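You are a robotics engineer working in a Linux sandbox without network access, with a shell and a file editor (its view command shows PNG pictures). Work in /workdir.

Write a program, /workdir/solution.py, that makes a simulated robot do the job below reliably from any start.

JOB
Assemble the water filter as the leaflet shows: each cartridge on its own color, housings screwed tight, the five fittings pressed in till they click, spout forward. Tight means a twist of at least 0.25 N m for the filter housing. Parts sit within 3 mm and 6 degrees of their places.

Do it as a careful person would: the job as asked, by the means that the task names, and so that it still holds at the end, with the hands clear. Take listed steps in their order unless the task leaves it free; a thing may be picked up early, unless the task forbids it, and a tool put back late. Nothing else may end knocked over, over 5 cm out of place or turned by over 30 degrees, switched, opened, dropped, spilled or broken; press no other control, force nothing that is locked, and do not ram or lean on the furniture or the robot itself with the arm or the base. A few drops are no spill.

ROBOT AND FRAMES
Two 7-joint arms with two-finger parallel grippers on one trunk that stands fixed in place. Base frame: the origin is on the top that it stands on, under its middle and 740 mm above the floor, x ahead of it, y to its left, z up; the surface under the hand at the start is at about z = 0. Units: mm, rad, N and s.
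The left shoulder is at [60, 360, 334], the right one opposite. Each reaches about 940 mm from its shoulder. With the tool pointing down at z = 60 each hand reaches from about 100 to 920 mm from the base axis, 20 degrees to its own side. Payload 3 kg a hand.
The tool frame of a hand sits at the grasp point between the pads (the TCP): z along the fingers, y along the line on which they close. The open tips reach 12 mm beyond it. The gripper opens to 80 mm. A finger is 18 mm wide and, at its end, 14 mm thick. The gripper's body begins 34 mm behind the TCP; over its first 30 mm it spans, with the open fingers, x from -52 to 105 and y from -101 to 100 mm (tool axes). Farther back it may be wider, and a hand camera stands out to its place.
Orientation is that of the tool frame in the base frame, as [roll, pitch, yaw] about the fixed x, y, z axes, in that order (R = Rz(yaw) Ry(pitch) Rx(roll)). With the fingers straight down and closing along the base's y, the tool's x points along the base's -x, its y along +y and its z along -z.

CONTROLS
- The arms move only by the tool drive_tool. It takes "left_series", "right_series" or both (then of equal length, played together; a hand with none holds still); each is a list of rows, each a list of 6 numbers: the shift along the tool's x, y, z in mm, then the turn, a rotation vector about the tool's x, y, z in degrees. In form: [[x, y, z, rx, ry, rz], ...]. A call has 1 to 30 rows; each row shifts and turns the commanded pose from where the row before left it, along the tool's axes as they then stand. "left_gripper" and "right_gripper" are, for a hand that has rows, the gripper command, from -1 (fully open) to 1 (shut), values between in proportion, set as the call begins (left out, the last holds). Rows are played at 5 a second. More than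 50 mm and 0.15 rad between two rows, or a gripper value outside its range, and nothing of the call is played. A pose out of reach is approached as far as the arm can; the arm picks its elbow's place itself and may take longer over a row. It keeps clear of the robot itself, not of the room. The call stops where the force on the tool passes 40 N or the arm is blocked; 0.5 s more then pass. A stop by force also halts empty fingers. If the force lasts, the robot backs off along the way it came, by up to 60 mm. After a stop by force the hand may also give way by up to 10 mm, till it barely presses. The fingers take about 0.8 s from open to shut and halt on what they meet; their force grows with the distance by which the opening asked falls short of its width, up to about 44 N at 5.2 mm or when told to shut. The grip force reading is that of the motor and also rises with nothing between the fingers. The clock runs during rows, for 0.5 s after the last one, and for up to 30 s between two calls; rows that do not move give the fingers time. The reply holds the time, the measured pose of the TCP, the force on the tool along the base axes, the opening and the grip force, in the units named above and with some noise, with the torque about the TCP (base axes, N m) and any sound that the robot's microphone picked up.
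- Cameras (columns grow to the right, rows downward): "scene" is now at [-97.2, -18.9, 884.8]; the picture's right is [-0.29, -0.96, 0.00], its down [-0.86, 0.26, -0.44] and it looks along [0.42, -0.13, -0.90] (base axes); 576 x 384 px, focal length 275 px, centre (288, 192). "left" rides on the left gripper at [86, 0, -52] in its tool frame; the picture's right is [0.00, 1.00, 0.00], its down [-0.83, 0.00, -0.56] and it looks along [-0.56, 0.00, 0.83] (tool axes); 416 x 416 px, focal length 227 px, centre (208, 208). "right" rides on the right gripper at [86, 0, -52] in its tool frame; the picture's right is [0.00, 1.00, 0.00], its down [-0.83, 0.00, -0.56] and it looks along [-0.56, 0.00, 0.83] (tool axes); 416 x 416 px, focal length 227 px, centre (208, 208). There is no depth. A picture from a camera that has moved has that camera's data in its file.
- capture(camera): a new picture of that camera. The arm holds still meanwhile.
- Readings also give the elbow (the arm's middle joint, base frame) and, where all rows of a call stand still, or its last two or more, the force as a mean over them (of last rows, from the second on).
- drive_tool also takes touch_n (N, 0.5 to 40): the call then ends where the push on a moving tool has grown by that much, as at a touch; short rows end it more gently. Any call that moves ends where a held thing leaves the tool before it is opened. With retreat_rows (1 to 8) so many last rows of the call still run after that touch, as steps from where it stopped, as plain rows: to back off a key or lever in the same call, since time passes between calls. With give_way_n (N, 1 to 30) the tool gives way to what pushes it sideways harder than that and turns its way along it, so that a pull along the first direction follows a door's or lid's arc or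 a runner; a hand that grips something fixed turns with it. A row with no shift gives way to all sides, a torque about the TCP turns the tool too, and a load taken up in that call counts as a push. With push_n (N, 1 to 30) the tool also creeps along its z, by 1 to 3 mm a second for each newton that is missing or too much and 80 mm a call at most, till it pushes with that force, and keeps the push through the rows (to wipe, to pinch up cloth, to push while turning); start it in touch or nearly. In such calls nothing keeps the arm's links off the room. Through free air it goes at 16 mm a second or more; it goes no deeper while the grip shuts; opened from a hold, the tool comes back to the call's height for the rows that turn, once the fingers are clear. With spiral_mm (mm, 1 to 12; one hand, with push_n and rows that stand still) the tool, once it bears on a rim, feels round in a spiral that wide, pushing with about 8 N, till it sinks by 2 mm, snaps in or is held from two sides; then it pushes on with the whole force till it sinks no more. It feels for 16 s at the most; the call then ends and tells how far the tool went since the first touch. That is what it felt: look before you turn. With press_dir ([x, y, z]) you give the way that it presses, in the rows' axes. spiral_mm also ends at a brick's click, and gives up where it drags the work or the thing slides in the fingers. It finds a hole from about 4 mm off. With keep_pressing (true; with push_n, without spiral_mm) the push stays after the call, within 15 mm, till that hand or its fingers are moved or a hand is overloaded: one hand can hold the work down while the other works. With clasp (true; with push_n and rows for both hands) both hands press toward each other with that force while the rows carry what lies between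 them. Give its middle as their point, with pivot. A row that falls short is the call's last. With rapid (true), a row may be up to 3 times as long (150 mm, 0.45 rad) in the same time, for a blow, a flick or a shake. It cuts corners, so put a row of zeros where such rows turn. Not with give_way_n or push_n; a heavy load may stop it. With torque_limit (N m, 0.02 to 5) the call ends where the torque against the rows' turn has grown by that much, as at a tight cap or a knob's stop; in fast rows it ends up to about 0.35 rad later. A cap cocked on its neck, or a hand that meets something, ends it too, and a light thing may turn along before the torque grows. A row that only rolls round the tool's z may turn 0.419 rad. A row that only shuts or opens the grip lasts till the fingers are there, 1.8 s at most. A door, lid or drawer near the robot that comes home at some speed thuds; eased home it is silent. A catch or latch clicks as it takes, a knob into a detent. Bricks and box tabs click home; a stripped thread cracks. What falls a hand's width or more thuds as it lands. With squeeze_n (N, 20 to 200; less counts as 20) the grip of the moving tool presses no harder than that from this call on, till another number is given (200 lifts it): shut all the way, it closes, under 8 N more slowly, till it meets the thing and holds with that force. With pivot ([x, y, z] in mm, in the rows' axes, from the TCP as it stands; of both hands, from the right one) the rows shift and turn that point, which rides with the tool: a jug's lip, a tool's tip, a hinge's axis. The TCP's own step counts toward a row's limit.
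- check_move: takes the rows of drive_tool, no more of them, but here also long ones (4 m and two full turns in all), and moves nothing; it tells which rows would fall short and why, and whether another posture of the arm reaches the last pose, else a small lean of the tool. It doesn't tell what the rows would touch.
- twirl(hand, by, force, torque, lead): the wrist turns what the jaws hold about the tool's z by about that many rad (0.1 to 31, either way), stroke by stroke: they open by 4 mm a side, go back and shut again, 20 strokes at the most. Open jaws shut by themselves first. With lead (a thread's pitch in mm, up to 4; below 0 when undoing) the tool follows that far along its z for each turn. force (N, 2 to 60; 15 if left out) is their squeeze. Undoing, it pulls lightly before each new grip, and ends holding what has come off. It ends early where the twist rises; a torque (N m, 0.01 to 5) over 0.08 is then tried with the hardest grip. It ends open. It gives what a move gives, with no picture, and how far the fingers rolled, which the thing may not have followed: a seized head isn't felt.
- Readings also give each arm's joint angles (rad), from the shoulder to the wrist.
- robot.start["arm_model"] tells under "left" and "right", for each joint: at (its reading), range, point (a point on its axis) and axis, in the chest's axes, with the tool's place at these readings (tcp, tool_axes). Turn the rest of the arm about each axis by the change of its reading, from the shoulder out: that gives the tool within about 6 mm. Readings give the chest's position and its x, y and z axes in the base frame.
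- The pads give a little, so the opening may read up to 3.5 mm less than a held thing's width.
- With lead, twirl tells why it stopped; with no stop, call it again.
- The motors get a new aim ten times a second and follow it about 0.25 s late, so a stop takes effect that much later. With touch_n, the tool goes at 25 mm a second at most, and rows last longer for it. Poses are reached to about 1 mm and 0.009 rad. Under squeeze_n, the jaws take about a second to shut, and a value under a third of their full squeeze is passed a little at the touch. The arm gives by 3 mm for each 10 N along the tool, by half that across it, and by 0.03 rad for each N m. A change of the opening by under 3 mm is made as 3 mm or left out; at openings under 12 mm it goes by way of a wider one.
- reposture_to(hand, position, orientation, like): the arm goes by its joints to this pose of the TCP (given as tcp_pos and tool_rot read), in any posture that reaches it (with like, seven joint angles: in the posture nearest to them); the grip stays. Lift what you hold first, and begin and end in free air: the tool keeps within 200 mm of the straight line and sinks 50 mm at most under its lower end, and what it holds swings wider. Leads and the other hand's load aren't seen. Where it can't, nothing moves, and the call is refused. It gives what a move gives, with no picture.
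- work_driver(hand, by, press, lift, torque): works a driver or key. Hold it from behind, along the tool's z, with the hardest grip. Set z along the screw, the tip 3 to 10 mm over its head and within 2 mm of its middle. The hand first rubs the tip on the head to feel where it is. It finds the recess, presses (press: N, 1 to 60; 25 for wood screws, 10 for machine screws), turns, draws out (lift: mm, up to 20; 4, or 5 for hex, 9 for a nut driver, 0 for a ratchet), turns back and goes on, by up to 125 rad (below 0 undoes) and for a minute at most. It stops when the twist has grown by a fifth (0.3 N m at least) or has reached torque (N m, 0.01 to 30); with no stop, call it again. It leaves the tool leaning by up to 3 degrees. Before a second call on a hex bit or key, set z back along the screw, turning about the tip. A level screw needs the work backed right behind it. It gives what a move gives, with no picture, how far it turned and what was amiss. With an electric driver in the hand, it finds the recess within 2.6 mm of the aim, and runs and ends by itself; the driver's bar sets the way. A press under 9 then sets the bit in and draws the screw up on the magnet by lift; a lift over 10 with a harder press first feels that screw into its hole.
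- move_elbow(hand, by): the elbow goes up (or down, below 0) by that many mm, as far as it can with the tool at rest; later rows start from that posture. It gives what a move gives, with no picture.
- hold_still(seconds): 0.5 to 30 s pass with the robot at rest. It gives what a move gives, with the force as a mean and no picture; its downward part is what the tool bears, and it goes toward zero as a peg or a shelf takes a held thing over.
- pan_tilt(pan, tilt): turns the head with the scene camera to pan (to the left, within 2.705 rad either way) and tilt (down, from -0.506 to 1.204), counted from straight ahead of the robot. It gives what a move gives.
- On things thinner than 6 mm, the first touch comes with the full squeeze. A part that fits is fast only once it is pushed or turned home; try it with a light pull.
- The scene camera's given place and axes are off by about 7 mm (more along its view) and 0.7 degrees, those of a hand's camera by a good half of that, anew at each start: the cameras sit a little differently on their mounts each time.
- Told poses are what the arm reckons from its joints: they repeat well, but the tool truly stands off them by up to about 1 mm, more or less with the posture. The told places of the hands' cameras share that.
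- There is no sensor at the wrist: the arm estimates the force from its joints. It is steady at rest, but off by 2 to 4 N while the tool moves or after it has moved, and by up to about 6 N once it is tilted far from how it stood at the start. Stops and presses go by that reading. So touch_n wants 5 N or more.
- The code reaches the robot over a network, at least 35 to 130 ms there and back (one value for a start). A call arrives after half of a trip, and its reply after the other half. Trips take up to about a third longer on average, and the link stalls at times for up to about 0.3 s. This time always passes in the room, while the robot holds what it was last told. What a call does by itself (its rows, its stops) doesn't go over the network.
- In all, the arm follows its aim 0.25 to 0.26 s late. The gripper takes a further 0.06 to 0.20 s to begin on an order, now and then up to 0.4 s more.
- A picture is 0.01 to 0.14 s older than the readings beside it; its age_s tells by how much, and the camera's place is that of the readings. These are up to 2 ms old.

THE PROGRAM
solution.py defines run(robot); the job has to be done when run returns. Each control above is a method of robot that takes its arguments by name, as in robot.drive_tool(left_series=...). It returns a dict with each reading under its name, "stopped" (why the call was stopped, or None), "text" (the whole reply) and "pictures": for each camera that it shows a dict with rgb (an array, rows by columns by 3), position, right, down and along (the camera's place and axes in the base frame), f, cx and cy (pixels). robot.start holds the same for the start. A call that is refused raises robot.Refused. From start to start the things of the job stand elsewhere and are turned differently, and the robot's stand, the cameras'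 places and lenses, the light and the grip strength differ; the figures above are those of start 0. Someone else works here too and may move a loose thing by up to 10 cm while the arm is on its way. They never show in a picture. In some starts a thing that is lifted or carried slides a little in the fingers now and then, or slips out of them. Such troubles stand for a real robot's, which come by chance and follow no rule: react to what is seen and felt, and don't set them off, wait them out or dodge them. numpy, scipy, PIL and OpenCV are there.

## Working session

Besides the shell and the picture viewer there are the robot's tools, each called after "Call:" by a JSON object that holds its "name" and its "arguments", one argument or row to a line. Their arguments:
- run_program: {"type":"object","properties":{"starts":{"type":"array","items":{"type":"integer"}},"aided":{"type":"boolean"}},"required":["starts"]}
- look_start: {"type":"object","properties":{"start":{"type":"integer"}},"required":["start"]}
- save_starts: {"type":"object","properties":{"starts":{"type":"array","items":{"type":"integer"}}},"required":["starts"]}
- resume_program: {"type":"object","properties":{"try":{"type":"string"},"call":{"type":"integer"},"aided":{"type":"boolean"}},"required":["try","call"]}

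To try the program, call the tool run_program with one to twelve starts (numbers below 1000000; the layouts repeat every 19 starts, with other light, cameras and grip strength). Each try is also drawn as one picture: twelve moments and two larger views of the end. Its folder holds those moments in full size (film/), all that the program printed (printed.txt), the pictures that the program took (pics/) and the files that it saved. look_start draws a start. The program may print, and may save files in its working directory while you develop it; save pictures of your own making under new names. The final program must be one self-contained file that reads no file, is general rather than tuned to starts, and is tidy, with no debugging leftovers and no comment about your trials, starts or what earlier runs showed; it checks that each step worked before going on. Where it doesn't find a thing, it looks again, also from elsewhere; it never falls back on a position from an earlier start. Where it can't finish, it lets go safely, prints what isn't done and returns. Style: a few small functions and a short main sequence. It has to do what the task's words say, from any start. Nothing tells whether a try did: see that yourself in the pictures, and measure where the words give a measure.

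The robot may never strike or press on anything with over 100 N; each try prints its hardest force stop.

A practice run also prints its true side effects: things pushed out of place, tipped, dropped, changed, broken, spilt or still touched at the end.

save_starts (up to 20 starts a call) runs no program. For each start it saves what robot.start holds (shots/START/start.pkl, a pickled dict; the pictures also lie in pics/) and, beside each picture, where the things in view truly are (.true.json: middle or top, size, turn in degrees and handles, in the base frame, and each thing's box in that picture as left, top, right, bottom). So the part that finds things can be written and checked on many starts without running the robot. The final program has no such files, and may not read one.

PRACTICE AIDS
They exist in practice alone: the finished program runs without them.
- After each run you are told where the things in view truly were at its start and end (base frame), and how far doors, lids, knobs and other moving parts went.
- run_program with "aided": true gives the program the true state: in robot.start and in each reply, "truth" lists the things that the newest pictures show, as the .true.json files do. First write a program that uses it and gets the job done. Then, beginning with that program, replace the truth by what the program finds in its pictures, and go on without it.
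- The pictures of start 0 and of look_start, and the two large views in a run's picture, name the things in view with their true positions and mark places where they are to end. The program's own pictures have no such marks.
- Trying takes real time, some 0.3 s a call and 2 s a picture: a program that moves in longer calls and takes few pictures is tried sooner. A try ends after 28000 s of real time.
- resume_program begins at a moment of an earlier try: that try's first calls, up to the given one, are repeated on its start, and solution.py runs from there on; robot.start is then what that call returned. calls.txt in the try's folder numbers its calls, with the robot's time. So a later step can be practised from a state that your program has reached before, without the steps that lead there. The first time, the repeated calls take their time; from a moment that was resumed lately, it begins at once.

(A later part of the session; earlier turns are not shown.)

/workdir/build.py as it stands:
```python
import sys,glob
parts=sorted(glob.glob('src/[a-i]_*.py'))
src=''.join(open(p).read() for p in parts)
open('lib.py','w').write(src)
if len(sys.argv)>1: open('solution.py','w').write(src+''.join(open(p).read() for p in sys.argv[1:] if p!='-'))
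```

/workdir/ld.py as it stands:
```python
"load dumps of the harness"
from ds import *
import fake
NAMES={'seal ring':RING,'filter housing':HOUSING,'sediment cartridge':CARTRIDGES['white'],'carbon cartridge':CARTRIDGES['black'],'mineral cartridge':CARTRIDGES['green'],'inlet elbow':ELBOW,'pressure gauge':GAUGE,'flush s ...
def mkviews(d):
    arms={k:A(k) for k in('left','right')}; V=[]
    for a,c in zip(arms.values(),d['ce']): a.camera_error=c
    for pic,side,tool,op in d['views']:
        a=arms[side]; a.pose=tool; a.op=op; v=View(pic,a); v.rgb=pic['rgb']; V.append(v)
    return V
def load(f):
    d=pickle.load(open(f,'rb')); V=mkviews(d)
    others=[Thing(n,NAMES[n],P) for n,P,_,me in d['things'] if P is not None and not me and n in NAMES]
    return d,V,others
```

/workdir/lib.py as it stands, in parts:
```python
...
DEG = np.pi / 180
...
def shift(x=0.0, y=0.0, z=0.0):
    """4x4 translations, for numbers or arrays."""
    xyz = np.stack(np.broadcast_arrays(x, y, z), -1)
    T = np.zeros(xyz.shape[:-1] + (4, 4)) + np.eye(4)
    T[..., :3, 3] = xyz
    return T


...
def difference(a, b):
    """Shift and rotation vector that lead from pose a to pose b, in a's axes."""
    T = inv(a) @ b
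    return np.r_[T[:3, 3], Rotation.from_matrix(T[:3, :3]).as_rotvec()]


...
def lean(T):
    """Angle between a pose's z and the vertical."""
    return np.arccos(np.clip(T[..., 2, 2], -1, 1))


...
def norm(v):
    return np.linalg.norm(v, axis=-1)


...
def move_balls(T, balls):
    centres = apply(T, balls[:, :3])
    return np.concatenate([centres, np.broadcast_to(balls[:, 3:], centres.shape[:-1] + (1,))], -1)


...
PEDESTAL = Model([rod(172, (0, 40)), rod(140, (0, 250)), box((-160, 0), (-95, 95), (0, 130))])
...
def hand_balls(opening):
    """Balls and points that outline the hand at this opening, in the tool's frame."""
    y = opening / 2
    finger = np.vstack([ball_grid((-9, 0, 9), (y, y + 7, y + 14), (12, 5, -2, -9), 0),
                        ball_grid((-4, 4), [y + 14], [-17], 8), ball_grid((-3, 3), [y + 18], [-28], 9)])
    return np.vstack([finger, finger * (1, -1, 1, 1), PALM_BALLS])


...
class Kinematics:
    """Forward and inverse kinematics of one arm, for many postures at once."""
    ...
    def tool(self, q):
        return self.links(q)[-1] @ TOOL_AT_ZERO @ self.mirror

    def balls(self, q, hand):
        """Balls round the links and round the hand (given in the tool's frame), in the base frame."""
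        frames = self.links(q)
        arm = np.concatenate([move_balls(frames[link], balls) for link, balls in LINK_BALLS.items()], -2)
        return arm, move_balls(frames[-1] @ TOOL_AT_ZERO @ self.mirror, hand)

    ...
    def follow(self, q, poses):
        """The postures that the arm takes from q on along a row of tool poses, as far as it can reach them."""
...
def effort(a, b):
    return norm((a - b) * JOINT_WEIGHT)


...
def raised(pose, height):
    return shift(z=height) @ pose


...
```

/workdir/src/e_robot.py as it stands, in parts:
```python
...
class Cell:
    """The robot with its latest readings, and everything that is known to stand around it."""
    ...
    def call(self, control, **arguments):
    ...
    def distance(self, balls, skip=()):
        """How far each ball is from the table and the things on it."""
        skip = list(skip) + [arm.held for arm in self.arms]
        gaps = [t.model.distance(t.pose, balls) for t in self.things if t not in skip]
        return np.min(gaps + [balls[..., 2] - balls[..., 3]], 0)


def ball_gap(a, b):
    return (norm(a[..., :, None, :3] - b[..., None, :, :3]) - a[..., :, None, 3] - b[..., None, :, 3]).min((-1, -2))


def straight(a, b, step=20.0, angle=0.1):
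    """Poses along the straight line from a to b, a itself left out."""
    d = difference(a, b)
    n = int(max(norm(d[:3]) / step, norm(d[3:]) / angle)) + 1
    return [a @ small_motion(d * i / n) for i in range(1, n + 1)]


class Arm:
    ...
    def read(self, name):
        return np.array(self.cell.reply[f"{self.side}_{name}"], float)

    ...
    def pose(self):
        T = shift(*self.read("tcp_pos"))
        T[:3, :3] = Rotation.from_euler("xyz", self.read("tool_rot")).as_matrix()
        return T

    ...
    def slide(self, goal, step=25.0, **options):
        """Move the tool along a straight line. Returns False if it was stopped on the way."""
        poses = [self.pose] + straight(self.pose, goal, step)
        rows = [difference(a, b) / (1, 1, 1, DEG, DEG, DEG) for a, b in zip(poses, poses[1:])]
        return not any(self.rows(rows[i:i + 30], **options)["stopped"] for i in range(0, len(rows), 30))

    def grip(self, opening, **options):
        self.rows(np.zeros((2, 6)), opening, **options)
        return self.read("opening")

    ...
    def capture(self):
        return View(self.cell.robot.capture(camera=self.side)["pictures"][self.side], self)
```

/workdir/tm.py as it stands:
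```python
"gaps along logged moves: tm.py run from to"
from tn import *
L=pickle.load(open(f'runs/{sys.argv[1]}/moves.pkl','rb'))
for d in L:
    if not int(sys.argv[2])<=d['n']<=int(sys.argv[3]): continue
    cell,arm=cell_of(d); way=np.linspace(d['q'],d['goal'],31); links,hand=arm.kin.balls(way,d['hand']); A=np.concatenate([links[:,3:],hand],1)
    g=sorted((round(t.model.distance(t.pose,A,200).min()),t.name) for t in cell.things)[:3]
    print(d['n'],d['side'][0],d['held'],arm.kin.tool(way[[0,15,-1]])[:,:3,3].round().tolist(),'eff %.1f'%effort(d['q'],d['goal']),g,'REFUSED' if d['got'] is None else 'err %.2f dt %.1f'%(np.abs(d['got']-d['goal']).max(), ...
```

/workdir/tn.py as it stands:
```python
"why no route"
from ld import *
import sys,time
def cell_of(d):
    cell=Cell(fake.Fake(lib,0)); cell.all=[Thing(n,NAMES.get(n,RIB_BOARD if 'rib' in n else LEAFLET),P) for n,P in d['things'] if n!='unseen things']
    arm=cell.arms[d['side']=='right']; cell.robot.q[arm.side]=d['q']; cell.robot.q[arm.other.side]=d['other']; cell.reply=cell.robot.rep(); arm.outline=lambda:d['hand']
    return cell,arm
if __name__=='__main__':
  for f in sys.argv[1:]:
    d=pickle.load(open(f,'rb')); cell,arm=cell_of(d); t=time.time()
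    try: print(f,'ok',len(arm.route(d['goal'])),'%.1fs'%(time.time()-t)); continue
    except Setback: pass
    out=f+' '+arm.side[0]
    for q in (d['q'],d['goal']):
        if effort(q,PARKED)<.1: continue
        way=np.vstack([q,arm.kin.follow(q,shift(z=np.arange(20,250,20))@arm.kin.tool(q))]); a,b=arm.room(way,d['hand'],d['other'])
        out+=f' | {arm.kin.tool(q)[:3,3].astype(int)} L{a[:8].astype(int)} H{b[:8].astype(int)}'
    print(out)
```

```bash
cd /workdir && grep -v REFUSED runs/012_start17/out.txt | sed -n '/MOVE filter housing/,/SETBACK it slipped/p' | cut -c1-190 | tail -48
```

```text
  #214 lowered 5.2 [0.7 0.4]
 #221 see filter housing 0.61 at [421. 159.  62.] lean 0 err [ 1.5 -0.9 -0.5] tilt 0 
#221 t459 MOVE filter housing: left tilt 0 w35/10 cost 0.0,0.4,0.0 rise 40,100 -> filter base [336. -65.  50.] lean 0
 #227 refit filter housing 0.24>0.54 by [-3.4  1.2  0. ] 0.0deg; at [418. 160.  62.] lean 0 err [-1.9  0.4 -0.5] tilt 0
 #235 held filter housing 0.32>0.42 by [-0.1 -0.6  0.7] 1.2deg; at [336. -65. 203.] lean 1 err [-1.5  0.2  0.3] tilt 1
 #235 refit filter base 0.18>0.32 by [-1.5  0.9  0. ] 0.4deg; at [ 304. -150.   32.] lean 0 hd 1 err [-0.8  0.3 -0.5] tilt 0 yaw 0
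  #238 t491 drive l [334.3 -63.1 153.1] F [ 2.  1. -2.] op 35.0 stopped in row 9: touch
  #238 lowered 3.0 [1.  0.9]
  #239 t508 drive10 l [335.2 -62.7 153. ] F [-8.  7. 10.] op 35.0 the left went: [0.6, 0.3, 0.0]
  #240 t569 twirl l [335.  -63.1 146.8] F [-0. -1. -0.] op 54.3 fingers rolled: 12.479 strokes: 7 stopped: the twist at the wrist rose to the torque asked for
 #246 see filter housing 0.77 at [334. -63.  95.] lean 0 err [-1.4  0.2 -1.7] tilt 0 
 #253 see filter housing 0.46 at [ 435. -600.   38.] lean 107 err [ 0.8 -1.   0.8] tilt 109 
#253 t590 MOVE filter housing: right tilt -55 w56/10 cost 0.5,0.0,0.0 rise 55,40 -> None [420. 159.  10.] lean 0
 #257 refit filter housing 0.33>0.34 by [ 0.2 -2.3  0. ] 0.0deg; at [ 435. -602.   38.] lean 107 err [ 1.  -3.3  0.8] tilt 109
 #265 held filter housing 0.10>0.23 by [ 0.  -0.2 -2.3] 1.9deg; at [420. 159. 100.] lean 2 err [ 0.9 -0.7  0.2] tilt 2
  #268 t619 drive r [419.7 158.8  92.5] F [1. 1. 1.] op 55.7 stopped in row 7: touch
  #268 lowered 8.0 [-0.3  0.6]
 #274 see filter housing 0.57 at [420. 160.  62.] lean 0 err [ 1.5 -1.  -0.5] tilt 0 
#274 t626 MOVE filter housing: left tilt 0 w35/10 cost 0.0,0.5,0.0 rise 40,100 -> filter base [ 336. -151.   50.] lean 0
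 #280 refit filter housing 0.31>0.53 by [-2.8 -0.5  0. ] 0.0deg; at [418. 160.  62.] lean 0 err [-1.3 -1.4 -0.5] tilt 0
 #288 held filter housing 0.46>0.46 by [-0.5 -0.5 -0.2] 0.4deg; at [ 335. -151.  203.] lean 0 err [-0.1  0.4 -0.2] tilt 0
 #288 refit filter base 0.18>0.34 by [-2.   1.6  0. ] 0.0deg; at [ 304. -149.   32.] lean 0 hd 0 err [-1.3 -0.1 -0.5] tilt 0 yaw 0
  #291 t660 drive l [ 336.  -148.5  152.6] F [ 3. -0. -1.] op 35.1 stopped in row 8: touch
  #291 lowered 2.1 [2.1 0.3]
  #292 t664 drive10 l [ 336.1 -148.6  152.7] F [-2.  1.  1.] op 35.1 the left went: [0.1, 0.0, 0.0] stopped in row 8: sank/held
  #293 t728 twirl l [ 335.3 -149.4  146.3] F [-1. -1.  1.] op 54.5 fingers rolled: 12.601 strokes: 7 stopped: the twist at the wrist rose to the torque asked for
 #299 see filter housing 0.74 at [ 335. -148.   96.] lean 0 err [ 0.3  0.8 -0.4] tilt 0 
 #303 see filter housing 0.49 at [ 473. -136.   28.] lean 90 err [-0.5  0.3 -0.5] tilt 90 
#303 t740 MOVE filter housing: left tilt 70 w56/10 cost 0.6,0.9,0.0 rise 100,55 -> None [420. 159.  10.] lean 0
 #306 refit filter housing 0.40>0.60 by [-1.2 -1.7  0. ] 0.0deg; at [ 471. -137.   28.] lean 90 err [-1.7 -1.4 -0.5] tilt 90
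 #314 held filter housing 0.48>0.55 by [-0.1  0.2  1.1] 0.0deg; at [420. 160. 119.] lean 0 err [-0.3 -0.1 -1. ] tilt 0
  #317 t767 drive l [422.8 154.4  78.1] F [ 1. -0.  2.] op 55.3 stopped in row 9: touch
  #317 lowered 5.4 [-0.2  0.2]
 #324 see filter housing 0.52 at [419. 161.  62.] lean 0 err [-0.6  0.7 -0.5] tilt 0 
#324 t778 MOVE filter housing: left tilt 0 w35/10 cost 0.0,0.5,0.0 rise 40,100 -> filter base [ 336. -237.   50.] lean 0
 #327 refit filter housing 0.39>0.46 by [ 1.2 -0.   0. ] 0.0deg; at [421. 161.  62.] lean 0 err [ 0.7  0.7 -0.5] tilt 0
 #335 held filter housing 0.36>0.39 by [0.  0.  0.6] 0.8deg; at [ 336. -236.  204.] lean 1 err [0.7 1.  0.6] tilt 0
 #335 refit filter base 0.05>0.17 by [-5.7  1.3  0. ] 0.4deg; at [ 300. -149.   32.] lean 0 hd -0 err [ 3.1 -2.3 -0.5] tilt 0 yaw 4
  #337 t799 drive l [ 329.6 -236.   219.7] F [-0.  1.  0.] op 34.3 stopped in row 2: touch
  #337 lowered 69.3 [-0.2 -0.6]
  #338 t810 drive10 l [ 326.9 -232.9  156.3] F [0. 0. 2.] op 34.3 the left went: [-2.7, 3.4, -63.3] stopped in row 8: sank/held
  #339 t864 twirl l [ 331.4 -230.5  151.8] F [-2. -0.  1.] op 53.4 fingers rolled: 13.998 strokes: 6
  #340 t887 twirl l [ 331.4 -231.3  151.3] F [-1.  0.  0.] op 52.6 fingers rolled: 0.925 strokes: 3 stopped: the twist at the wrist rose to the torque asked for
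 #346 see filter housing 0.79 at [ 331. -232.   96.] lean 0 err [-1.3 -0.5 -0.3] tilt 0 
#346 t896 MOVE filter housing: left tilt 0 w35/10 cost 0.0,0.0,0.0 rise 115,100 -> filter base [ 336. -237.   50.] lean 0
 #349 refit filter housing 0.53>0.58 by [-0.2  1.   0. ] 0.0deg; at [ 331. -231.   96.] lean 0 err [-1.5  0.5 -0.3] tilt 0
  #354 t915 drive l [ 330.4 -231.8  265.7] F [-0. -0.  1.] op 0.0 heard: thud stopped in row 8: the held thing left the tool
  #354 SETBACK it slipped out of the fingers
```

```bash
cd /workdir && python3 tm.py 012_start17 294 336 | cut -c1-260; python3 - <<'EOF'
import pickle,glob
for f in sorted(glob.glob('/workdir/runs/012_start17/[brh]0*.pkl'),key=lambda f:f[-8:]):
  if 285<int(f[-8:-4])<350:
    d=pickle.load(open(f,'rb')); print(f[-9:],[(t['centre'],t['yaw']) for t in d['truth'] if 'base' in t['name']])
EOF
```

```text
296 l None [[336.0, -150.0, 255.0], [358.0, -138.0, 226.0], [382.0, -124.0, 197.0]] eff 0.3 [(40, 'filter housing'), (48, 'filter housing'), (69, 'sediment cartridge')] err 0.02 dt 1.3 [-0.   0.1 -0.1  0.   0.3 -0.1 -0.3]
298 l None [[381.0, -124.0, 197.0], [370.0, -166.0, 198.0], [363.0, -197.0, 197.0]] eff 1.0 [(40, 'filter housing'), (40, 'filter housing'), (65, 'mineral cartridge')] err 0.02 dt 2.6 [ 0.4  0.3 -0.2 -0.5 -0.3  0.4 -1.2]
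300 l None [[362.0, -197.0, 196.0], [434.0, -196.0, 164.0], [501.0, -184.0, 128.0]] eff 0.6 [(32, 'leaflet'), (45, 'filter housing'), (52, 'mineral cartridge')] err 0.04 dt 2.1 [-0.   0.3 -0.2 -0.4  0.   0.  -0.2]
302 l None [[501.0, -184.0, 128.0], [491.0, -159.0, 126.0], [501.0, -91.0, 128.0]] eff 1.3 [(23, 'leaflet'), (54, 'filter housing'), (60, 'filter housing')] err 0.02 dt 3.1 [-0.1 -0.4 -0.1  0.7  0.6 -0.7  1.5]
305 l None [[501.0, -91.0, 128.0], [484.0, -112.0, 122.0], [478.0, -119.0, 134.0]] eff 1.0 [(20, 'filter housing'), (32, 'leaflet'), (38, 'sediment cartridge')] err 0.06 dt 1.6 [ 0.6  0.  -0.5  0.1  0.7 -0.3 -0.4]
312 l filter housing [[476.0, -121.0, 134.0], [446.0, -22.0, 126.0], [488.0, 212.0, 229.0]] eff 1.9 [(20, 'filter housing'), (37, 'sediment cartridge'), (39, 'filter housing')] err 0.01 dt 5.2 [-0.7 -0.   0.3 -0.3 -1.4  1.5  1.7]
313 l filter housing [[488.0, 212.0, 230.0], [458.0, 180.0, 181.0], [423.0, 155.0, 135.0]] eff 0.3 [(39, 'rib board'), (66, 'leaflet'), (74, 'filter housing')] err 0.01 dt 1.1 [ 0.1  0.2  0.   0.   0.1 -0.   0. ]
320 l None [[422.0, 154.0, 136.0], [434.0, 146.0, 160.0], [443.0, 140.0, 186.0]] eff 0.1 [(17, 'filter housing'), (67, 'leaflet'), (74, 'filter housing')] err 0.00 dt 1.7 [ 0.  -0.1 -0.  -0.1 -0.   0.1  0. ]
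321 l None [[444.0, 139.0, 186.0], [446.0, 143.0, 155.0], [473.0, 160.0, 161.0]] eff 1.7 [(30, 'filter housing'), (64, 'leaflet'), (96, 'filter housing')] err 0.08 dt 4.3 [-0.3 -0.4  0.   0.6  0.5 -1.  -2.6]
323 l None [[474.0, 160.0, 161.0], [447.0, 176.0, 163.0], [420.0, 213.0, 161.0]] eff 0.9 [(41, 'filter housing'), (102, 'leaflet'), (136, 'rib board')] err 0.06 dt 2.4 [ 0.  -0.3 -0.1  0.4  0.5 -0.4  1.1]
326 l None [[420.0, 214.0, 161.0], [419.0, 187.0, 157.0], [419.0, 161.0, 153.0]] eff 0.7 [(26, 'filter housing'), (126, 'filter housing'), (130, 'rib board')] err 0.15 dt 2.0 [ 0.2  0.1 -0.1 -0.1 -0.6  0.  -0.9]
333 l filter housing [[421.0, 160.0, 153.0], [460.0, -62.0, 253.0], [373.0, -268.0, 365.0]] eff 1.7 [(24, 'rib board'), (73, 'filter housing'), (79, 'filter housing')] err 0.07 dt 3.3 [ 0.7  0.4 -0.1 -1.1 -0.   0.5  1.2]
334 l filter housing [[372.0, -269.0, 365.0], [354.0, -255.0, 308.0], [336.0, -236.0, 254.0]] eff 0.2 [(17, 'mineral cartridge'), (34, 'filter housing'), (51, 'carbon cartridge')] err 0.02 dt 1.0 [ 0.1  0.1 -0.1  0.1  0.   0.  -0.1]
h0288.pkl [([305.0, -149.0, 32.0], -90.0)]
r0288.pkl [([305.0, -149.0, 32.0], -90.0)]
b0299.pkl [([305.0, -149.0, 32.0], -90.0)]
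b0303.pkl [([305.0, -149.0, 32.0], -90.0)]
r0306.pkl [([305.0, -149.0, 32.0], -90.0)]
h0314.pkl [([297.0, -147.0, 32.0], -86.0)]
b0324.pkl [([297.0, -147.0, 32.0], -86.0)]
r0327.pkl [([297.0, -147.0, 32.0], -86.0)]
r0335.pkl [([297.0, -147.0, 32.0], -86.0)]
h0335.pkl [([297.0, -147.0, 32.0], -86.0)]
b0346.pkl [([296.0, -147.0, 32.0], -86.0)]
r0349.pkl [([296.0, -147.0, 32.0], -86.0)]
```

```bash
cd /workdir && python3 - <<'EOF'
from tn import *
L=pickle.load(open('runs/012_start17/moves.pkl','rb'))
for n in (305,312):
  d=[d for d in L if d['n']==n][0]; cell,arm=cell_of(d)
  if n==305:
    q=d['got']; T=arm.kin.tool(q); print(T.round(2))
    way=arm.kin.follow(q,shift(z=-np.arange(0,101,10))@T); hand=hand_balls(66)
  else: way=np.linspace(d['q'],d['goal'],21); hand=d['hand']
  links,H=arm.kin.balls(way,hand); A=np.concatenate([links[:,3:],H],1)
  for t in cell.things:
    g=t.model.distance(t.pose,A,60)
    if g.min()<30:
        i=np.unravel_index(g.argmin(),g.shape); print(n,t.name,t.pose[:3,3].round(),g.min(1).round(),i[1]-20, hand[i[1]-20] if i[1]>=20 else 'link')
EOF
grep -n "^30[5-9]\|^31[0-4]" runs/012_start17/calls.txt
```

```text
[[   0.43    0.9     0.1   477.  ]
 [   0.84   -0.36   -0.41 -118.89]
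 [  -0.33    0.26   -0.91  133.81]
 [   0.      0.      0.      1.  ]]
305 filter base [ 306. -151.    0.] [60 60 60 60 51 44 37 29 23 15  6] 80 [-13. -94. -41.   8.]
305 leaflet [ 645. -150.    0.] [60 60 60 58 53 48 43 38 33 28 23] 113 [ 13.  94. -41.   8.]
305 seal ring [336. -65.  39.] [60 60 60 60 56 48 39 32 25 17 13] 80 [-13. -94. -41.   8.]
305 sediment cartridge [336. -65.  39.] [37 30 25 22 20 17 17 17 17 17 17] 114 [-14. -85. -62.  18.]
305 filter housing [336. -65.  44.] [19 14 13  9  7  7  7  7  7  7  7] 114 [-14. -85. -62.  18.]
305 filter housing [ 453. -185.   28.] [59 50 41 32 23 16  9  4  1  2  3] 64 [  9. -33.  12.   0.]
312 filter housing [336. -65.  44.] [20 21 21 21 22 25 28 33 38 37 36 40 50 60 60 60 60 60 60 60 60] 80 [-13. -94. -41.   8.]
305:305 744.6 s reposture_to
306:306 744.7 s capture
307:307 745.6 s drive_tool
308:308 749.6 s drive_tool
309:309 751.4 s drive_tool
310:310 753.2 s drive_tool
311:311 755.2 s drive_tool
312:312 760.4 s reposture_to
313:313 761.5 s reposture_to
314:314 761.5 s capture
```

```bash
cd /workdir && python3 - <<'EOF'
from tn import *
import matplotlib; 
EOF
python3 - <<'EOF'
import sys; sys.path.insert(0,'/workdir')
from tn import *
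X=[]
for f in glob.glob('runs/012_start*/moves.pkl'):
    L=pickle.load(open(f,'rb'))[:400]; prev=-5
    for d in L:
        if d['got'] is not None and d['n']==prev+1:
            k=Kinematics(d['side']); way=np.linspace(d['q'],d['got'],21); tcp=k.tool(way)[:,:3,3]
            X.append((d['dt'],np.abs(d['got']-d['q']).max(),norm(np.diff(tcp,axis=0)).sum(),norm(np.diff(tcp,axis=0)).max()*20,norm(difference(*k.tool(way[[0,-1]]))[3:]),bool(d['held']),f[9:-10],d['n'],np.abs(d['got']-d['q'])))
        if d['got'] is not None: prev=d['n']
print(len(X))
for x in sorted(X,key=lambda x:x[1])[::6]: print('dt %.1f dq %.2f len %.0f vmax %.0f rot %.2f'%x[:5],*x[5:8],x[8].argmax())
EOF
```

```text
642
dt 1.6 dq 0.00 len 0 vmax 0 rot 0.00 False start4 262 0
dt 0.8 dq 0.03 len 38 vmax 39 rot 0.07 False start8 40 1
dt 1.1 dq 0.04 len 26 vmax 26 rot 0.05 True start1 361 1
dt 0.9 dq 0.04 len 46 vmax 46 rot 0.08 False start13 555 0
dt 1.6 dq 0.05 len 58 vmax 59 rot 0.09 False start11 645 3
dt 1.2 dq 0.05 len 16 vmax 16 rot 0.07 False start11 125 4
dt 0.9 dq 0.06 len 48 vmax 48 rot 0.09 True start1 218 3
dt 0.9 dq 0.07 len 61 vmax 61 rot 0.17 True start11 774 1
dt 0.9 dq 0.08 len 123 vmax 124 rot 0.17 False start1 603 1
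dt 0.9 dq 0.09 len 127 vmax 127 rot 0.19 False start13 463 1
dt 1.0 dq 0.10 len 69 vmax 71 rot 0.21 False start11 582 2
dt 0.9 dq 0.12 len 97 vmax 98 rot 0.16 True start13 184 0
dt 1.0 dq 0.14 len 100 vmax 101 rot 0.27 True start13 765 1
dt 1.3 dq 0.17 len 191 vmax 194 rot 0.31 False start11 477 2
dt 1.8 dq 0.19 len 118 vmax 123 rot 0.27 False start17 32 0
dt 1.9 dq 0.21 len 116 vmax 124 rot 0.32 False start1 632 4
dt 1.2 dq 0.25 len 173 vmax 176 rot 0.51 True start13 655 3
dt 1.2 dq 0.28 len 175 vmax 176 rot 0.52 True start13 654 3
dt 1.3 dq 0.35 len 23 vmax 30 rot 0.55 False start13 586 6
dt 1.8 dq 0.42 len 191 vmax 253 rot 0.78 True start11 317 1
dt 1.5 dq 0.46 len 272 vmax 289 rot 0.71 True start11 567 4
dt 1.7 dq 0.50 len 505 vmax 537 rot 1.27 False start13 27 5
dt 2.4 dq 0.53 len 394 vmax 417 rot 0.46 False start13 109 2
dt 1.8 dq 0.53 len 398 vmax 422 rot 0.47 False start11 813 2
dt 1.9 dq 0.53 len 399 vmax 423 rot 0.46 False start4 255 2
dt 1.9 dq 0.53 len 399 vmax 423 rot 0.47 False start4 191 2
dt 2.4 dq 0.54 len 400 vmax 424 rot 0.47 False start11 858 2
dt 2.4 dq 0.54 len 400 vmax 424 rot 0.47 False start13 708 2
dt 2.4 dq 0.54 len 400 vmax 424 rot 0.47 False start4 205 2
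dt 2.3 dq 0.54 len 400 vmax 423 rot 0.47 False start17 440 2
dt 2.2 dq 0.54 len 554 vmax 560 rot 1.29 False start13 26 2
dt 1.6 dq 0.56 len 5 vmax 7 rot 0.66 False start13 77 6
dt 2.2 dq 0.58 len 621 vmax 623 rot 1.36 False start1 29 2
dt 2.8 dq 0.59 len 681 vmax 693 rot 1.56 False start13 676 2
dt 2.6 dq 0.59 len 444 vmax 461 rot 0.41 False start4 232 2
dt 2.6 dq 0.60 len 443 vmax 461 rot 0.41 False start13 572 2
dt 1.7 dq 0.60 len 446 vmax 464 rot 0.41 False start8 10 2
dt 1.8 dq 0.60 len 445 vmax 463 rot 0.42 False start17 487 2
dt 2.5 dq 0.60 len 443 vmax 461 rot 0.41 False start1 747 2
dt 1.7 dq 0.60 len 445 vmax 463 rot 0.42 False start1 666 2
dt 1.7 dq 0.60 len 447 vmax 464 rot 0.42 False start17 571 2
dt 1.8 dq 0.61 len 446 vmax 464 rot 0.41 False start13 108 2
dt 2.5 dq 0.61 len 444 vmax 461 rot 0.41 False start17 391 2
dt 2.6 dq 0.62 len 730 vmax 743 rot 1.19 False start13 581 2
dt 2.0 dq 0.63 len 660 vmax 670 rot 1.07 False start11 344 2
dt 1.9 dq 0.63 len 614 vmax 617 rot 1.31 False start11 752 2
dt 1.7 dq 0.66 len 95 vmax 118 rot 0.21 True start13 653 4
dt 2.7 dq 0.66 len 660 vmax 698 rot 0.79 False start11 191 2
dt 1.7 dq 0.67 len 780 vmax 802 rot 0.58 False start11 512 6
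dt 2.6 dq 0.67 len 766 vmax 788 rot 1.16 False start13 679 2
dt 1.9 dq 0.68 len 766 vmax 791 rot 1.16 False start13 716 2
dt 1.8 dq 0.68 len 764 vmax 821 rot 1.12 False start1 206 2
dt 2.0 dq 0.69 len 751 vmax 811 rot 1.15 False start13 144 1
dt 2.7 dq 0.70 len 779 vmax 828 rot 1.63 False start11 113 2
dt 2.0 dq 0.70 len 641 vmax 664 rot 1.05 True start11 569 3
dt 2.8 dq 0.71 len 785 vmax 792 rot 1.36 False start13 451 2
dt 3.0 dq 0.73 len 603 vmax 612 rot 1.23 False start11 753 2
dt 1.9 dq 0.74 len 520 vmax 523 rot 1.34 False start13 339 2
dt 2.2 dq 0.75 len 340 vmax 382 rot 0.82 False start17 599 2
dt 2.0 dq 0.78 len 512 vmax 669 rot 1.42 False start1 550 3
dt 2.1 dq 0.81 len 826 vmax 894 rot 1.45 False start4 74 2
dt 2.1 dq 0.83 len 748 vmax 822 rot 0.54 False start13 203 6
dt 2.2 dq 0.85 len 620 vmax 624 rot 0.30 False start11 25 6
dt 2.8 dq 0.88 len 646 vmax 651 rot 2.10 False start11 588 6
dt 2.4 dq 0.89 len 608 vmax 627 rot 0.30 False start4 24 2
dt 2.2 dq 0.91 len 640 vmax 666 rot 1.49 False start13 677 2
dt 2.1 dq 0.93 len 326 vmax 352 rot 1.34 False start8 59 6
dt 2.9 dq 0.94 len 506 vmax 638 rot 1.61 False start11 552 4
dt 2.8 dq 0.95 len 787 vmax 832 rot 0.14 False start11 877 6
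dt 3.0 dq 0.98 len 689 vmax 701 rot 2.04 False start11 419 6
dt 2.8 dq 0.99 len 200 vmax 314 rot 1.27 False start13 421 4
dt 2.1 dq 1.02 len 73 vmax 80 rot 1.04 False start1 90 6
dt 2.1 dq 1.05 len 595 vmax 635 rot 0.41 False start1 236 6
dt 2.9 dq 1.07 len 621 vmax 624 rot 0.38 False start13 777 6
dt 3.3 dq 1.08 len 738 vmax 762 rot 1.30 False start1 641 2
dt 2.3 dq 1.11 len 194 vmax 268 rot 1.16 False start1 659 4
dt 2.2 dq 1.13 len 402 vmax 465 rot 1.39 False start1 658 4
dt 3.7 dq 1.16 len 719 vmax 744 rot 0.90 True start13 432 0
dt 3.0 dq 1.17 len 595 vmax 609 rot 1.87 False start1 674 6
dt 2.7 dq 1.19 len 666 vmax 669 rot 2.31 False start11 304 6
dt 2.3 dq 1.21 len 243 vmax 251 rot 1.21 False start1 599 6
dt 2.6 dq 1.22 len 578 vmax 670 rot 1.49 False start4 76 4
dt 6.6 dq 1.24 len 247 vmax 391 rot 2.06 False start1 726 4
dt 2.7 dq 1.26 len 603 vmax 662 rot 2.08 False start11 879 4
dt 6.6 dq 1.28 len 585 vmax 736 rot 0.65 False start1 559 4
dt 3.3 dq 1.30 len 793 vmax 966 rot 1.46 False start11 449 4
dt 3.3 dq 1.32 len 226 vmax 407 rot 1.39 False start13 407 4
dt 4.5 dq 1.34 len 414 vmax 572 rot 1.04 False start11 123 4
dt 2.7 dq 1.35 len 626 vmax 635 rot 2.28 False start11 220 6
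dt 2.6 dq 1.38 len 469 vmax 488 rot 2.35 False start17 28 6
dt 2.7 dq 1.40 len 434 vmax 442 rot 2.06 False start1 174 6
dt 2.9 dq 1.41 len 521 vmax 551 rot 2.65 False start11 585 6
dt 2.8 dq 1.42 len 665 vmax 701 rot 2.58 False start1 435 6
dt 2.7 dq 1.44 len 569 vmax 577 rot 2.49 False start11 586 6
dt 2.8 dq 1.51 len 185 vmax 187 rot 1.23 False start1 386 6
dt 2.8 dq 1.55 len 517 vmax 593 rot 3.14 False start13 775 6
dt 3.0 dq 1.64 len 469 vmax 472 rot 2.43 True start1 78 6
dt 3.9 dq 1.70 len 259 vmax 299 rot 2.16 True start1 293 5
dt 3.2 dq 1.79 len 125 vmax 127 rot 2.03 False start1 34 6
dt 4.2 dq 1.98 len 263 vmax 275 rot 2.32 True start17 152 6
dt 3.6 dq 2.13 len 101 vmax 129 rot 1.94 False start13 502 6
dt 3.9 dq 2.32 len 571 vmax 587 rot 2.49 False start17 199 6
dt 4.1 dq 2.42 len 292 vmax 296 rot 2.82 True start11 71 6
dt 4.3 dq 2.60 len 558 vmax 576 rot 3.01 False start1 207 6
dt 4.5 dq 2.79 len 575 vmax 793 rot 1.76 False start13 700 6
dt 5.7 dq 3.07 len 136 vmax 168 rot 2.99 False start1 637 6
dt 5.7 dq 3.61 len 548 vmax 560 rot 3.06 False start4 247 6Traceback (most recent call last):
  File "<stdin>", line 2, in <module>
ModuleNotFoundError: No module named 'matplotlib'
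```

```bash
cd /workdir && cat > x_cm.py <<'EOF'

import pickle
def run(robot):
    cell=Cell(robot); arm=cell.arms[0]
    def show(tag):
        r=robot.capture(camera='scene'); r2=robot.capture(camera='left')
        b=[(t['centre'],t['yaw']) for t in r['truth']+r2['truth'] if 'base' in t['name']]
        print(tag,arm.pose[:3,3].round(),arm.read('ft_force'),b[:1])
    L=pickle.load(open('/workdir/runs/012_start17/moves.pkl','rb')) if 0 else None
    show('hover'); top=arm.pose
    arm.slide(shift(-1.2,-1.7)@arm.pose)
    for i in range(10):
        arm.slide(raised(arm.pose,-10),touch_n=15); show('down')
    arm.grip(0); show('grip')
    arm.slide(top,15); show('up')
    goal=np.array(GOAL); T=arm.kin.tool(goal)
    cell.call("reposture_to", hand='left', position=T[:3,3].tolist(), like=goal.tolist(), orientation=Rotation.from_matrix(T[:3, :3]).as_euler("xyz").tolist())
    print(cell.reply['time']); show('swung')
EOF
python3 - <<'EOF'
import pickle
L=pickle.load(open('/workdir/runs/012_start17/moves.pkl','rb'))
d=[d for d in L if d['n']==312][0]
open('/workdir/x_cm.py','a').write('GOAL=%s\n'%d['goal'].tolist())
EOF
python3 build.py x_cm.py
```

```text
(no output)
```

Call:
{"name": "resume_program", "arguments": {
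  "try": "012_start17",
  "call": 306,
  "aided": true
}}

```text
start 17: the program ran to its end; ended at 748 s after 42 calls; force stops 0; side effects: wf housing0 is still touched; picture: runs/015_start17/film.png
truly, at the start (base frame, mm): seal ring middle [256.0, 236.0, 21.0], turned -91.0 degrees; sediment cartridge middle [457.0, 148.0, 49.0], turned -2.0 degrees; seal ring middle [254.0, 146.0, 21.0], turned -91.0 degrees; carbon cartridge middle [394.0, 49.0, 49.0], turned -111.0 degrees; seal ring middle [252.0, 56.0, 21.0], turned -91.0 degrees; mineral cartridge middle [321.0, 275.0, 49.0], turned 90.0 degrees; filter housing middle [473.0, -136.0, 29.0], turned 68.0 degrees; filter housing middle [418.0, -461.0, 39.0], turned 154.0 degrees; filter housing middle [434.0, -599.0, 37.0], turned -122.0 degrees; flush stopper middle [295.0, -402.0, 19.0], turned -30.0 degrees; tap knob middle [372.0, -660.0, 16.0], turned 110.0 degrees; filter spout middle [294.0, -540.0, 74.0], turned -90.0 degrees; water filter leaflet middle [645.0, -150.0, 133.0], turned -90.0 degrees; gray peg board middle [355.0, -455.0, 13.0], turned -90.0 degrees; filter base middle [305.0, -150.0, 32.0], turned -90.0 degrees
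truly, at the end (base frame, mm): sediment cartridge middle [321.0, -58.0, 78.0], turned 95.0 degrees; carbon cartridge middle [327.0, -144.0, 78.0], turned 121.0 degrees; seal ring middle [333.0, -229.0, 42.0], turned 57.0 degrees; mineral cartridge middle [334.0, -229.0, 78.0], turned -66.0 degrees; filter housing middle [488.0, 216.0, 213.0], turned -39.0 degrees; filter housing middle [320.0, -58.0, 96.0], turned 164.0 degrees; filter housing middle [327.0, -144.0, 96.0], turned 135.0 degrees; flush stopper middle [295.0, -402.0, 19.0], turned -30.0 degrees; tap knob middle [372.0, -660.0, 16.0], turned 110.0 degrees; filter spout middle [294.0, -540.0, 74.0], turned -90.0 degrees; gray rib board middle [359.0, 143.0, 9.0], turned -91.0 degrees; water filter leaflet middle [645.0, -150.0, 133.0], turned -90.0 degrees
hover [ 478. -119.  134.] [-0.2  1.5  0.1] [([304.0, -149.0, 32.0], -89.0)]
down [ 477. -121.  124.] [-0.6 -0.2  2.6] [([304.0, -149.0, 32.0], -89.0)]
down [ 477. -120.  113.] [-3.  -0.7  0.7] [([304.0, -149.0, 32.0], -89.0)]
down [ 477. -120.  103.] [-1.7  0.5  4.9] [([304.0, -149.0, 32.0], -89.0)]
down [ 477. -120.   94.] [-0.8 -1.2  3.2] [([304.0, -149.0, 32.0], -89.0)]
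down [ 477. -120.   83.] [-1.3  0.2  2.4] [([304.0, -149.0, 32.0], -89.0)]
down [ 477. -120.   73.] [-1.  -1.   3.8] [([304.0, -149.0, 32.0], -89.0)]
down [ 477. -121.   64.] [-1.8  0.8  2.6] [([304.0, -149.0, 32.0], -89.0)]
down [ 477. -120.   54.] [-0.3  1.9  2.9] [([304.0, -149.0, 32.0], -89.0)]
down [ 476. -121.   44.] [-2.5  0.6  1.7] [([304.0, -149.0, 32.0], -89.0)]
down [ 476. -121.   33.] [-2.5  0.   0.9] [([304.0, -149.0, 32.0], -89.0)]
grip [ 476. -121.   34.] [-2.6  0.4  1.5] [([304.0, -149.0, 32.0], -89.0)]
up [ 477. -118.  134.] [-0.7  0.9 -0.2] [([304.0, -149.0, 32.0], -89.0)]
747.4
swung [489. 213. 229.] [-0.5 -0.3 -2.8] []
```

```bash
cd /workdir && ls runs/015_start17/film; tail -12 runs/015_start17/calls.txt; python3 - <<'EOF'
from tn import *
L=pickle.load(open('runs/012_start17/moves.pkl','rb'))
d=[d for d in L if d['n']==312][0]; cell,arm=cell_of(d); dq=d['goal']-d['q']
print(d['q'].round(2),d['goal'].round(2))
def rep(tag,way):
  links,H=arm.kin.balls(way,d['hand']); A=np.concatenate([links[:,3:],H],1)
  t=[t for t in cell.things if t.name=='filter housing'][0]; print(tag,t.model.distance(t.pose,A,90).min(1).round())
rep('lin',np.linspace(d['q'],d['goal'],21))
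rep('indep',d['q']+np.sign(dq)*np.minimum(np.abs(dq),np.linspace(0,1.7,21)[:,None]))
T=[arm.kin.tool(d['q'])]+straight(arm.kin.tool(d['q']),arm.kin.tool(d['goal']),20,.1)
t=[t for t in cell.things if t.name=='filter housing'][0]; print('cart',t.model.distance(t.pose,move_balls(np.array(T),d['hand']),90).min(1).round())
EOF
```

```text
00_0s.png
01_34s.png
02_96s.png
03_156s.png
04_223s.png
05_312s.png
06_485s.png
07_727s.png
08_733s.png
09_737s.png
10_741s.png
11_748s.png
337 738.7 s drive_tool
338 738.8 s capture
339 738.9 s capture
340 740.7 s drive_tool
341 740.8 s capture
342 740.8 s capture
343 742.8 s drive_tool
344 742.8 s capture
345 742.9 s capture
346 747.4 s reposture_to
347 747.4 s capture
348 747.5 s capture
[ 1.21  0.48 -0.33  2.07  1.03  0.36 -1.98] [ 0.55  0.47 -0.02  1.8  -0.42  1.9  -0.24]
lin [20 21 21 21 22 25 28 33 38 37 36 40 50 66 87 90 90 90 90 90 90]
indep [20 48 78 90 90 90 90 90 90 90 90 90 90 90 90 90 90 90 90 90 90]
cart [20 22 25 32 40 50 59 68 78 88 90 90 90 90 90 90 90 90 90 90]
```

```bash
cd /workdir && python3 - <<'EOF'
from tn import *
X=[]
for f in glob.glob('runs/012_start*/moves.pkl'):
    L=pickle.load(open(f,'rb'))[:400]; prev=-5; ps=None
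    calls={int(l.split()[0]):(float(l.split()[1]),l.split()[3]) for l in open(f.replace('moves.pkl','calls.txt'))}
    for d in L:
        if d['got'] is not None and d['n']-1 in calls and d['n'] in calls:
            k=Kinematics(d['side']); way=np.linspace(d['q'],d['got'],21); T=k.tool(way); tcp=T[:,:3,3]; dq=np.abs(d['got']-d['q'])
            exp=.75+max(dq[:4].max()/.55,dq[4:].max()/.73)
            links,hand=k.balls(way,d['hand']); ends=np.concatenate([links[:,14:],hand[:,::3]],-2); low=(hand[...,2]-hand[...,3]).min(-1); ln=lean(T)/DEG
            seg=tcp[-1]-tcp[0]; t=np.clip((tcp-tcp[0])@seg/(seg@seg+1e-9),0,1)
            X.append(dict(ex=d['dt']-exp,chain=d['n']==prev+1 and ps==d['side'],eff=effort(d['q'],d['got']),held=bool(d['held']),f=f[14:-10],n=d['n'],dev=norm(tcp-tcp[0]-t[:,None]*seg).max(),sink=min(tcp[[0,-1],2])-tcp[:,2].min(),lsink=min(low[[0,-1]])-low.min(),
               tilt=min(ln[[0,-1]])-ln.min(),selfg=ball_gap(ends,links[:,:7]).min(),body=min(PEDESTAL.distance(shift(60,y),ends,100).min() for y in(360,-360)),dq=dq,err=np.abs(d['got']-d['goal']).max()))
            prev=d['n']; ps=d['side']
C=[x for x in X if x['chain']]; print(len(X),len(C),np.percentile([x['ex'] for x in C],[1,10,50,90,97,99]))
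for x in sorted([x for x in X if x['ex']>(0.7 if x['chain'] else 1.9) or x['held'] and x['ex']>1.2],key=lambda x:-x['ex'])[:50]: print(x['f'],x['n'],'CH'*x['chain'],'H'*x['held'],' '.join(f"{k}{x[k]:.1f}" for k in 'ex eff err'.split()),' '.join(f"{k}{x[k]:.0f}" for k in 'dev sink lsink tilt selfg body'.split()),x['dq'].round(1))
EOF
```

```text
1492 494 [-0.23 -0.09  0.05  0.74  0.84  0.93]
4 34   ex28.0 eff1.0 err0.0 dev15 sink0 lsink0 tilt0 selfg214 body40 [0.  0.6 0.  0.5 0.2 0.3 0.8]
17 36   ex27.1 eff1.9 err0.0 dev119 sink0 lsink0 tilt2 selfg81 body43 [0.1 1.2 0.7 0.8 0.2 0.6 0.1]
8 39   ex24.9 eff1.9 err0.1 dev11 sink0 lsink0 tilt0 selfg251 body47 [0.2 0.6 0.2 0.8 0.4 0.1 2.9]
17 598   ex24.8 eff0.0 err0.0 dev0 sink0 lsink0 tilt0 selfg253 body100 [0. 0. 0. 0. 0. 0. 0.]
1 38   ex23.2 eff1.7 err0.0 dev15 sink0 lsink0 tilt0 selfg251 body40 [0.2 0.7 0.2 0.9 0.3 0.  2.4]
13 35   ex22.2 eff1.0 err0.0 dev17 sink0 lsink0 tilt0 selfg215 body38 [0.1 0.6 0.  0.6 0.3 0.2 0.2]
17 398   ex21.5 eff1.7 err0.1 dev30 sink0 lsink0 tilt0 selfg200 body100 [0.  0.4 0.3 0.4 0.3 0.8 2.9]
13 760  H ex21.4 eff0.5 err0.1 dev19 sink0 lsink0 tilt0 selfg84 body64 [0.  0.3 0.3 0.2 0.1 0.2 0.2]
4 141   ex21.4 eff1.0 err0.0 dev61 sink0 lsink0 tilt0 selfg220 body100 [0.3 0.3 0.6 0.1 0.5 0.1 0.7]
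17 446   ex21.1 eff1.7 err0.1 dev31 sink0 lsink0 tilt0 selfg207 body100 [0.  0.4 0.4 0.3 0.3 0.8 2.9]
11 35   ex20.7 eff1.1 err0.0 dev31 sink0 lsink0 tilt0 selfg130 body81 [0.  0.7 0.2 0.6 0.2 0.3 0.1]
4 113   ex20.6 eff1.0 err0.0 dev61 sink0 lsink0 tilt0 selfg218 body100 [0.3 0.3 0.6 0.2 0.5 0.1 0.7]
11 152   ex20.2 eff1.2 err0.1 dev72 sink0 lsink0 tilt0 selfg223 body100 [0.4 0.7 0.4 0.4 0.2 0.5 0.4]
17 370   ex19.9 eff1.7 err0.1 dev36 sink0 lsink0 tilt0 selfg194 body100 [0.2 0.4 0.2 0.4 0.3 0.8 2.9]
17 550   ex19.8 eff1.6 err0.0 dev42 sink0 lsink0 tilt0 selfg214 body100 [0.3 0.4 0.3 0.3 0.4 0.7 2.7]
1 120   ex19.6 eff1.3 err0.0 dev84 sink0 lsink0 tilt0 selfg220 body100 [0.4 0.8 0.4 0.6 0.1 0.4 0.3]
17 494   ex19.5 eff1.7 err0.1 dev37 sink0 lsink0 tilt0 selfg200 body100 [0.  0.4 0.4 0.4 0.3 0.8 2.9]
13 115   ex19.1 eff1.2 err0.0 dev36 sink0 lsink0 tilt0 selfg217 body100 [0.3 0.1 0.8 0.7 0.3 0.  0.2]
4 225   ex18.7 eff1.0 err0.0 dev61 sink0 lsink0 tilt0 selfg219 body100 [0.3 0.3 0.6 0.1 0.5 0.1 0.7]
4 261   ex18.6 eff1.1 err0.0 dev36 sink0 lsink0 tilt0 selfg213 body100 [0.2 0.1 0.8 0.7 0.3 0.  0.3]
11 112   ex18.3 eff1.2 err0.0 dev37 sink0 lsink0 tilt0 selfg216 body100 [0.3 0.1 0.8 0.7 0.3 0.  0.2]
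4 169   ex18.3 eff0.9 err0.0 dev61 sink0 lsink0 tilt0 selfg222 body100 [0.4 0.2 0.5 0.2 0.5 0.1 0.8]
4 197   ex17.9 eff1.0 err0.0 dev62 sink0 lsink0 tilt0 selfg222 body100 [0.4 0.2 0.5 0.2 0.5 0.1 0.8]
11 383   ex16.6 eff1.6 err0.0 dev32 sink0 lsink0 tilt0 selfg203 body100 [0.3 0.5 0.  0.3 0.5 0.9 2.6]
1 737   ex14.9 eff0.4 err0.1 dev1 sink0 lsink0 tilt0 selfg47 body28 [0.2 0.2 0.1 0.  0.  0.2 0. ]
17 578   ex11.5 eff1.7 err0.1 dev27 sink0 lsink0 tilt0 selfg197 body100 [0.  0.4 0.2 0.4 0.2 0.8 3. ]
11 566  H ex11.4 eff1.3 err0.0 dev76 sink0 lsink0 tilt0 selfg245 body100 [0.6 0.2 0.6 0.6 0.9 0.4 0.2]
1 709   ex8.8 eff1.2 err0.0 dev37 sink0 lsink0 tilt0 selfg223 body100 [0.3 0.1 0.8 0.7 0.3 0.  0.2]
11 606   ex8.8 eff1.2 err0.0 dev36 sink0 lsink0 tilt0 selfg222 body100 [0.3 0.1 0.8 0.7 0.3 0.  0.2]
1 673   ex8.7 eff1.3 err0.1 dev67 sink0 lsink0 tilt0 selfg213 body100 [0.4 0.7 0.4 0.6 0.2 0.2 1.2]
13 579   ex8.6 eff1.2 err0.0 dev36 sink0 lsink0 tilt0 selfg223 body100 [0.3 0.1 0.8 0.7 0.3 0.  0.2]
1 585   ex8.4 eff1.3 err0.1 dev67 sink0 lsink0 tilt0 selfg212 body100 [0.4 0.7 0.4 0.6 0.2 0.2 1.2]
11 864   ex8.3 eff1.1 err0.1 dev66 sink0 lsink0 tilt0 selfg216 body100 [0.4 0.6 0.4 0.4 0.2 0.5 0.4]
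1 754   ex8.2 eff1.2 err0.0 dev37 sink0 lsink0 tilt0 selfg216 body100 [0.3 0.1 0.8 0.7 0.3 0.  0.2]
13 522   ex8.2 eff1.1 err0.0 dev36 sink0 lsink0 tilt0 selfg219 body100 [0.2 0.1 0.8 0.7 0.3 0.1 0.3]
1 626   ex7.6 eff1.1 err0.0 dev36 sink0 lsink0 tilt0 selfg220 body100 [0.2 0.1 0.7 0.7 0.3 0.1 0.2]
1 546   ex7.4 eff1.4 err0.1 dev68 sink0 lsink0 tilt0 selfg212 body100 [0.4 0.7 0.4 0.6 0.2 0.2 1.2]
13 750   ex7.0 eff2.1 err0.0 dev33 sink0 lsink0 tilt0 selfg224 body100 [1.3 0.2 0.8 0.4 1.3 0.1 1.2]
17 530   ex6.9 eff1.7 err0.1 dev34 sink0 lsink0 tilt0 selfg195 body100 [0.  0.3 0.4 0.4 0.3 0.8 2.9]
13 714   ex6.8 eff1.2 err0.0 dev36 sink0 lsink0 tilt0 selfg223 body100 [0.3 0.1 0.8 0.7 0.3 0.  0.2]
13 651  H ex6.5 eff1.5 err0.1 dev29 sink0 lsink0 tilt0 selfg248 body100 [0.5 0.3 0.4 0.1 1.5 0.4 1.3]
17 426   ex6.3 eff1.7 err0.0 dev34 sink0 lsink0 tilt0 selfg196 body100 [0.  0.3 0.4 0.4 0.3 0.8 2.9]
11 819   ex6.3 eff1.1 err0.1 dev66 sink0 lsink0 tilt0 selfg216 body100 [0.4 0.6 0.4 0.4 0.1 0.5 0.1]
17 474   ex6.1 eff1.7 err0.1 dev37 sink0 lsink0 tilt0 selfg198 body100 [0.  0.4 0.4 0.4 0.3 0.8 2.9]
17 560   ex5.4 eff0.8 err0.0 dev10 sink0 lsink0 tilt0 selfg251 body100 [0.  0.3 0.  0.  0.5 0.3 1.3]
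11 531  H ex5.3 eff1.0 err0.0 dev48 sink10 lsink6 tilt0 selfg102 body25 [0.7 0.4 0.1 0.3 0.4 0.2 0.2]
17 512   ex4.4 eff0.5 err0.0 dev4 sink0 lsink0 tilt0 selfg250 body100 [0.2 0.3 0.1 0.1 0.4 0.1 0.2]
17 456   ex4.2 eff1.4 err0.0 dev42 sink0 lsink0 tilt0 selfg250 body71 [0.1 0.3 0.1 1.1 0.6 0.9 0.7]
1 726   ex4.2 eff1.3 err0.0 dev51 sink0 lsink0 tilt0 selfg245 body100 [0.  0.2 0.3 0.5 1.2 0.9 0.7]
1 559   ex4.1 eff1.6 err0.0 dev102 sink0 lsink0 tilt1 selfg253 body100 [0.2 0.2 0.9 0.8 1.3 0.8 0.1]
```

```bash
cd /workdir && cat > x_cm.py <<'EOF'

def run(robot):
    cell=Cell(robot); arm=cell.arms[0]
    def show(tag):
        r=robot.capture(camera='scene')
        b=[(t['centre']) for t in r['truth'] if 'hous' in t['name'] or 'base' in t['name']]
        print(tag,cell.reply['time'],arm.pose[:3,3].round(),arm.read('ft_force'),b)
    top=arm.pose
    arm.slide(shift(-1.2,-1.7)@raised(arm.pose,-100))
    arm.grip(0); arm.slide(top,15); show('up')
    for goal in np.linspace(arm.q,GOAL,N+1)[1:]:
        T=arm.kin.tool(goal)
        cell.call("reposture_to", hand='left', position=T[:3,3].tolist(), like=goal.tolist(), orientation=Rotation.from_matrix(T[:3, :3]).as_euler("xyz").tolist())
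        show('swung')
N=8
EOF
python3 - <<'EOF'
import pickle
L=pickle.load(open('/workdir/runs/012_start17/moves.pkl','rb'))
d=[d for d in L if d['n']==312][0]
open('/workdir/x_cm.py','a').write('GOAL=%s\n'%d['goal'].tolist())
EOF
python3 build.py x_cm.py
```

```text
(no output)
```

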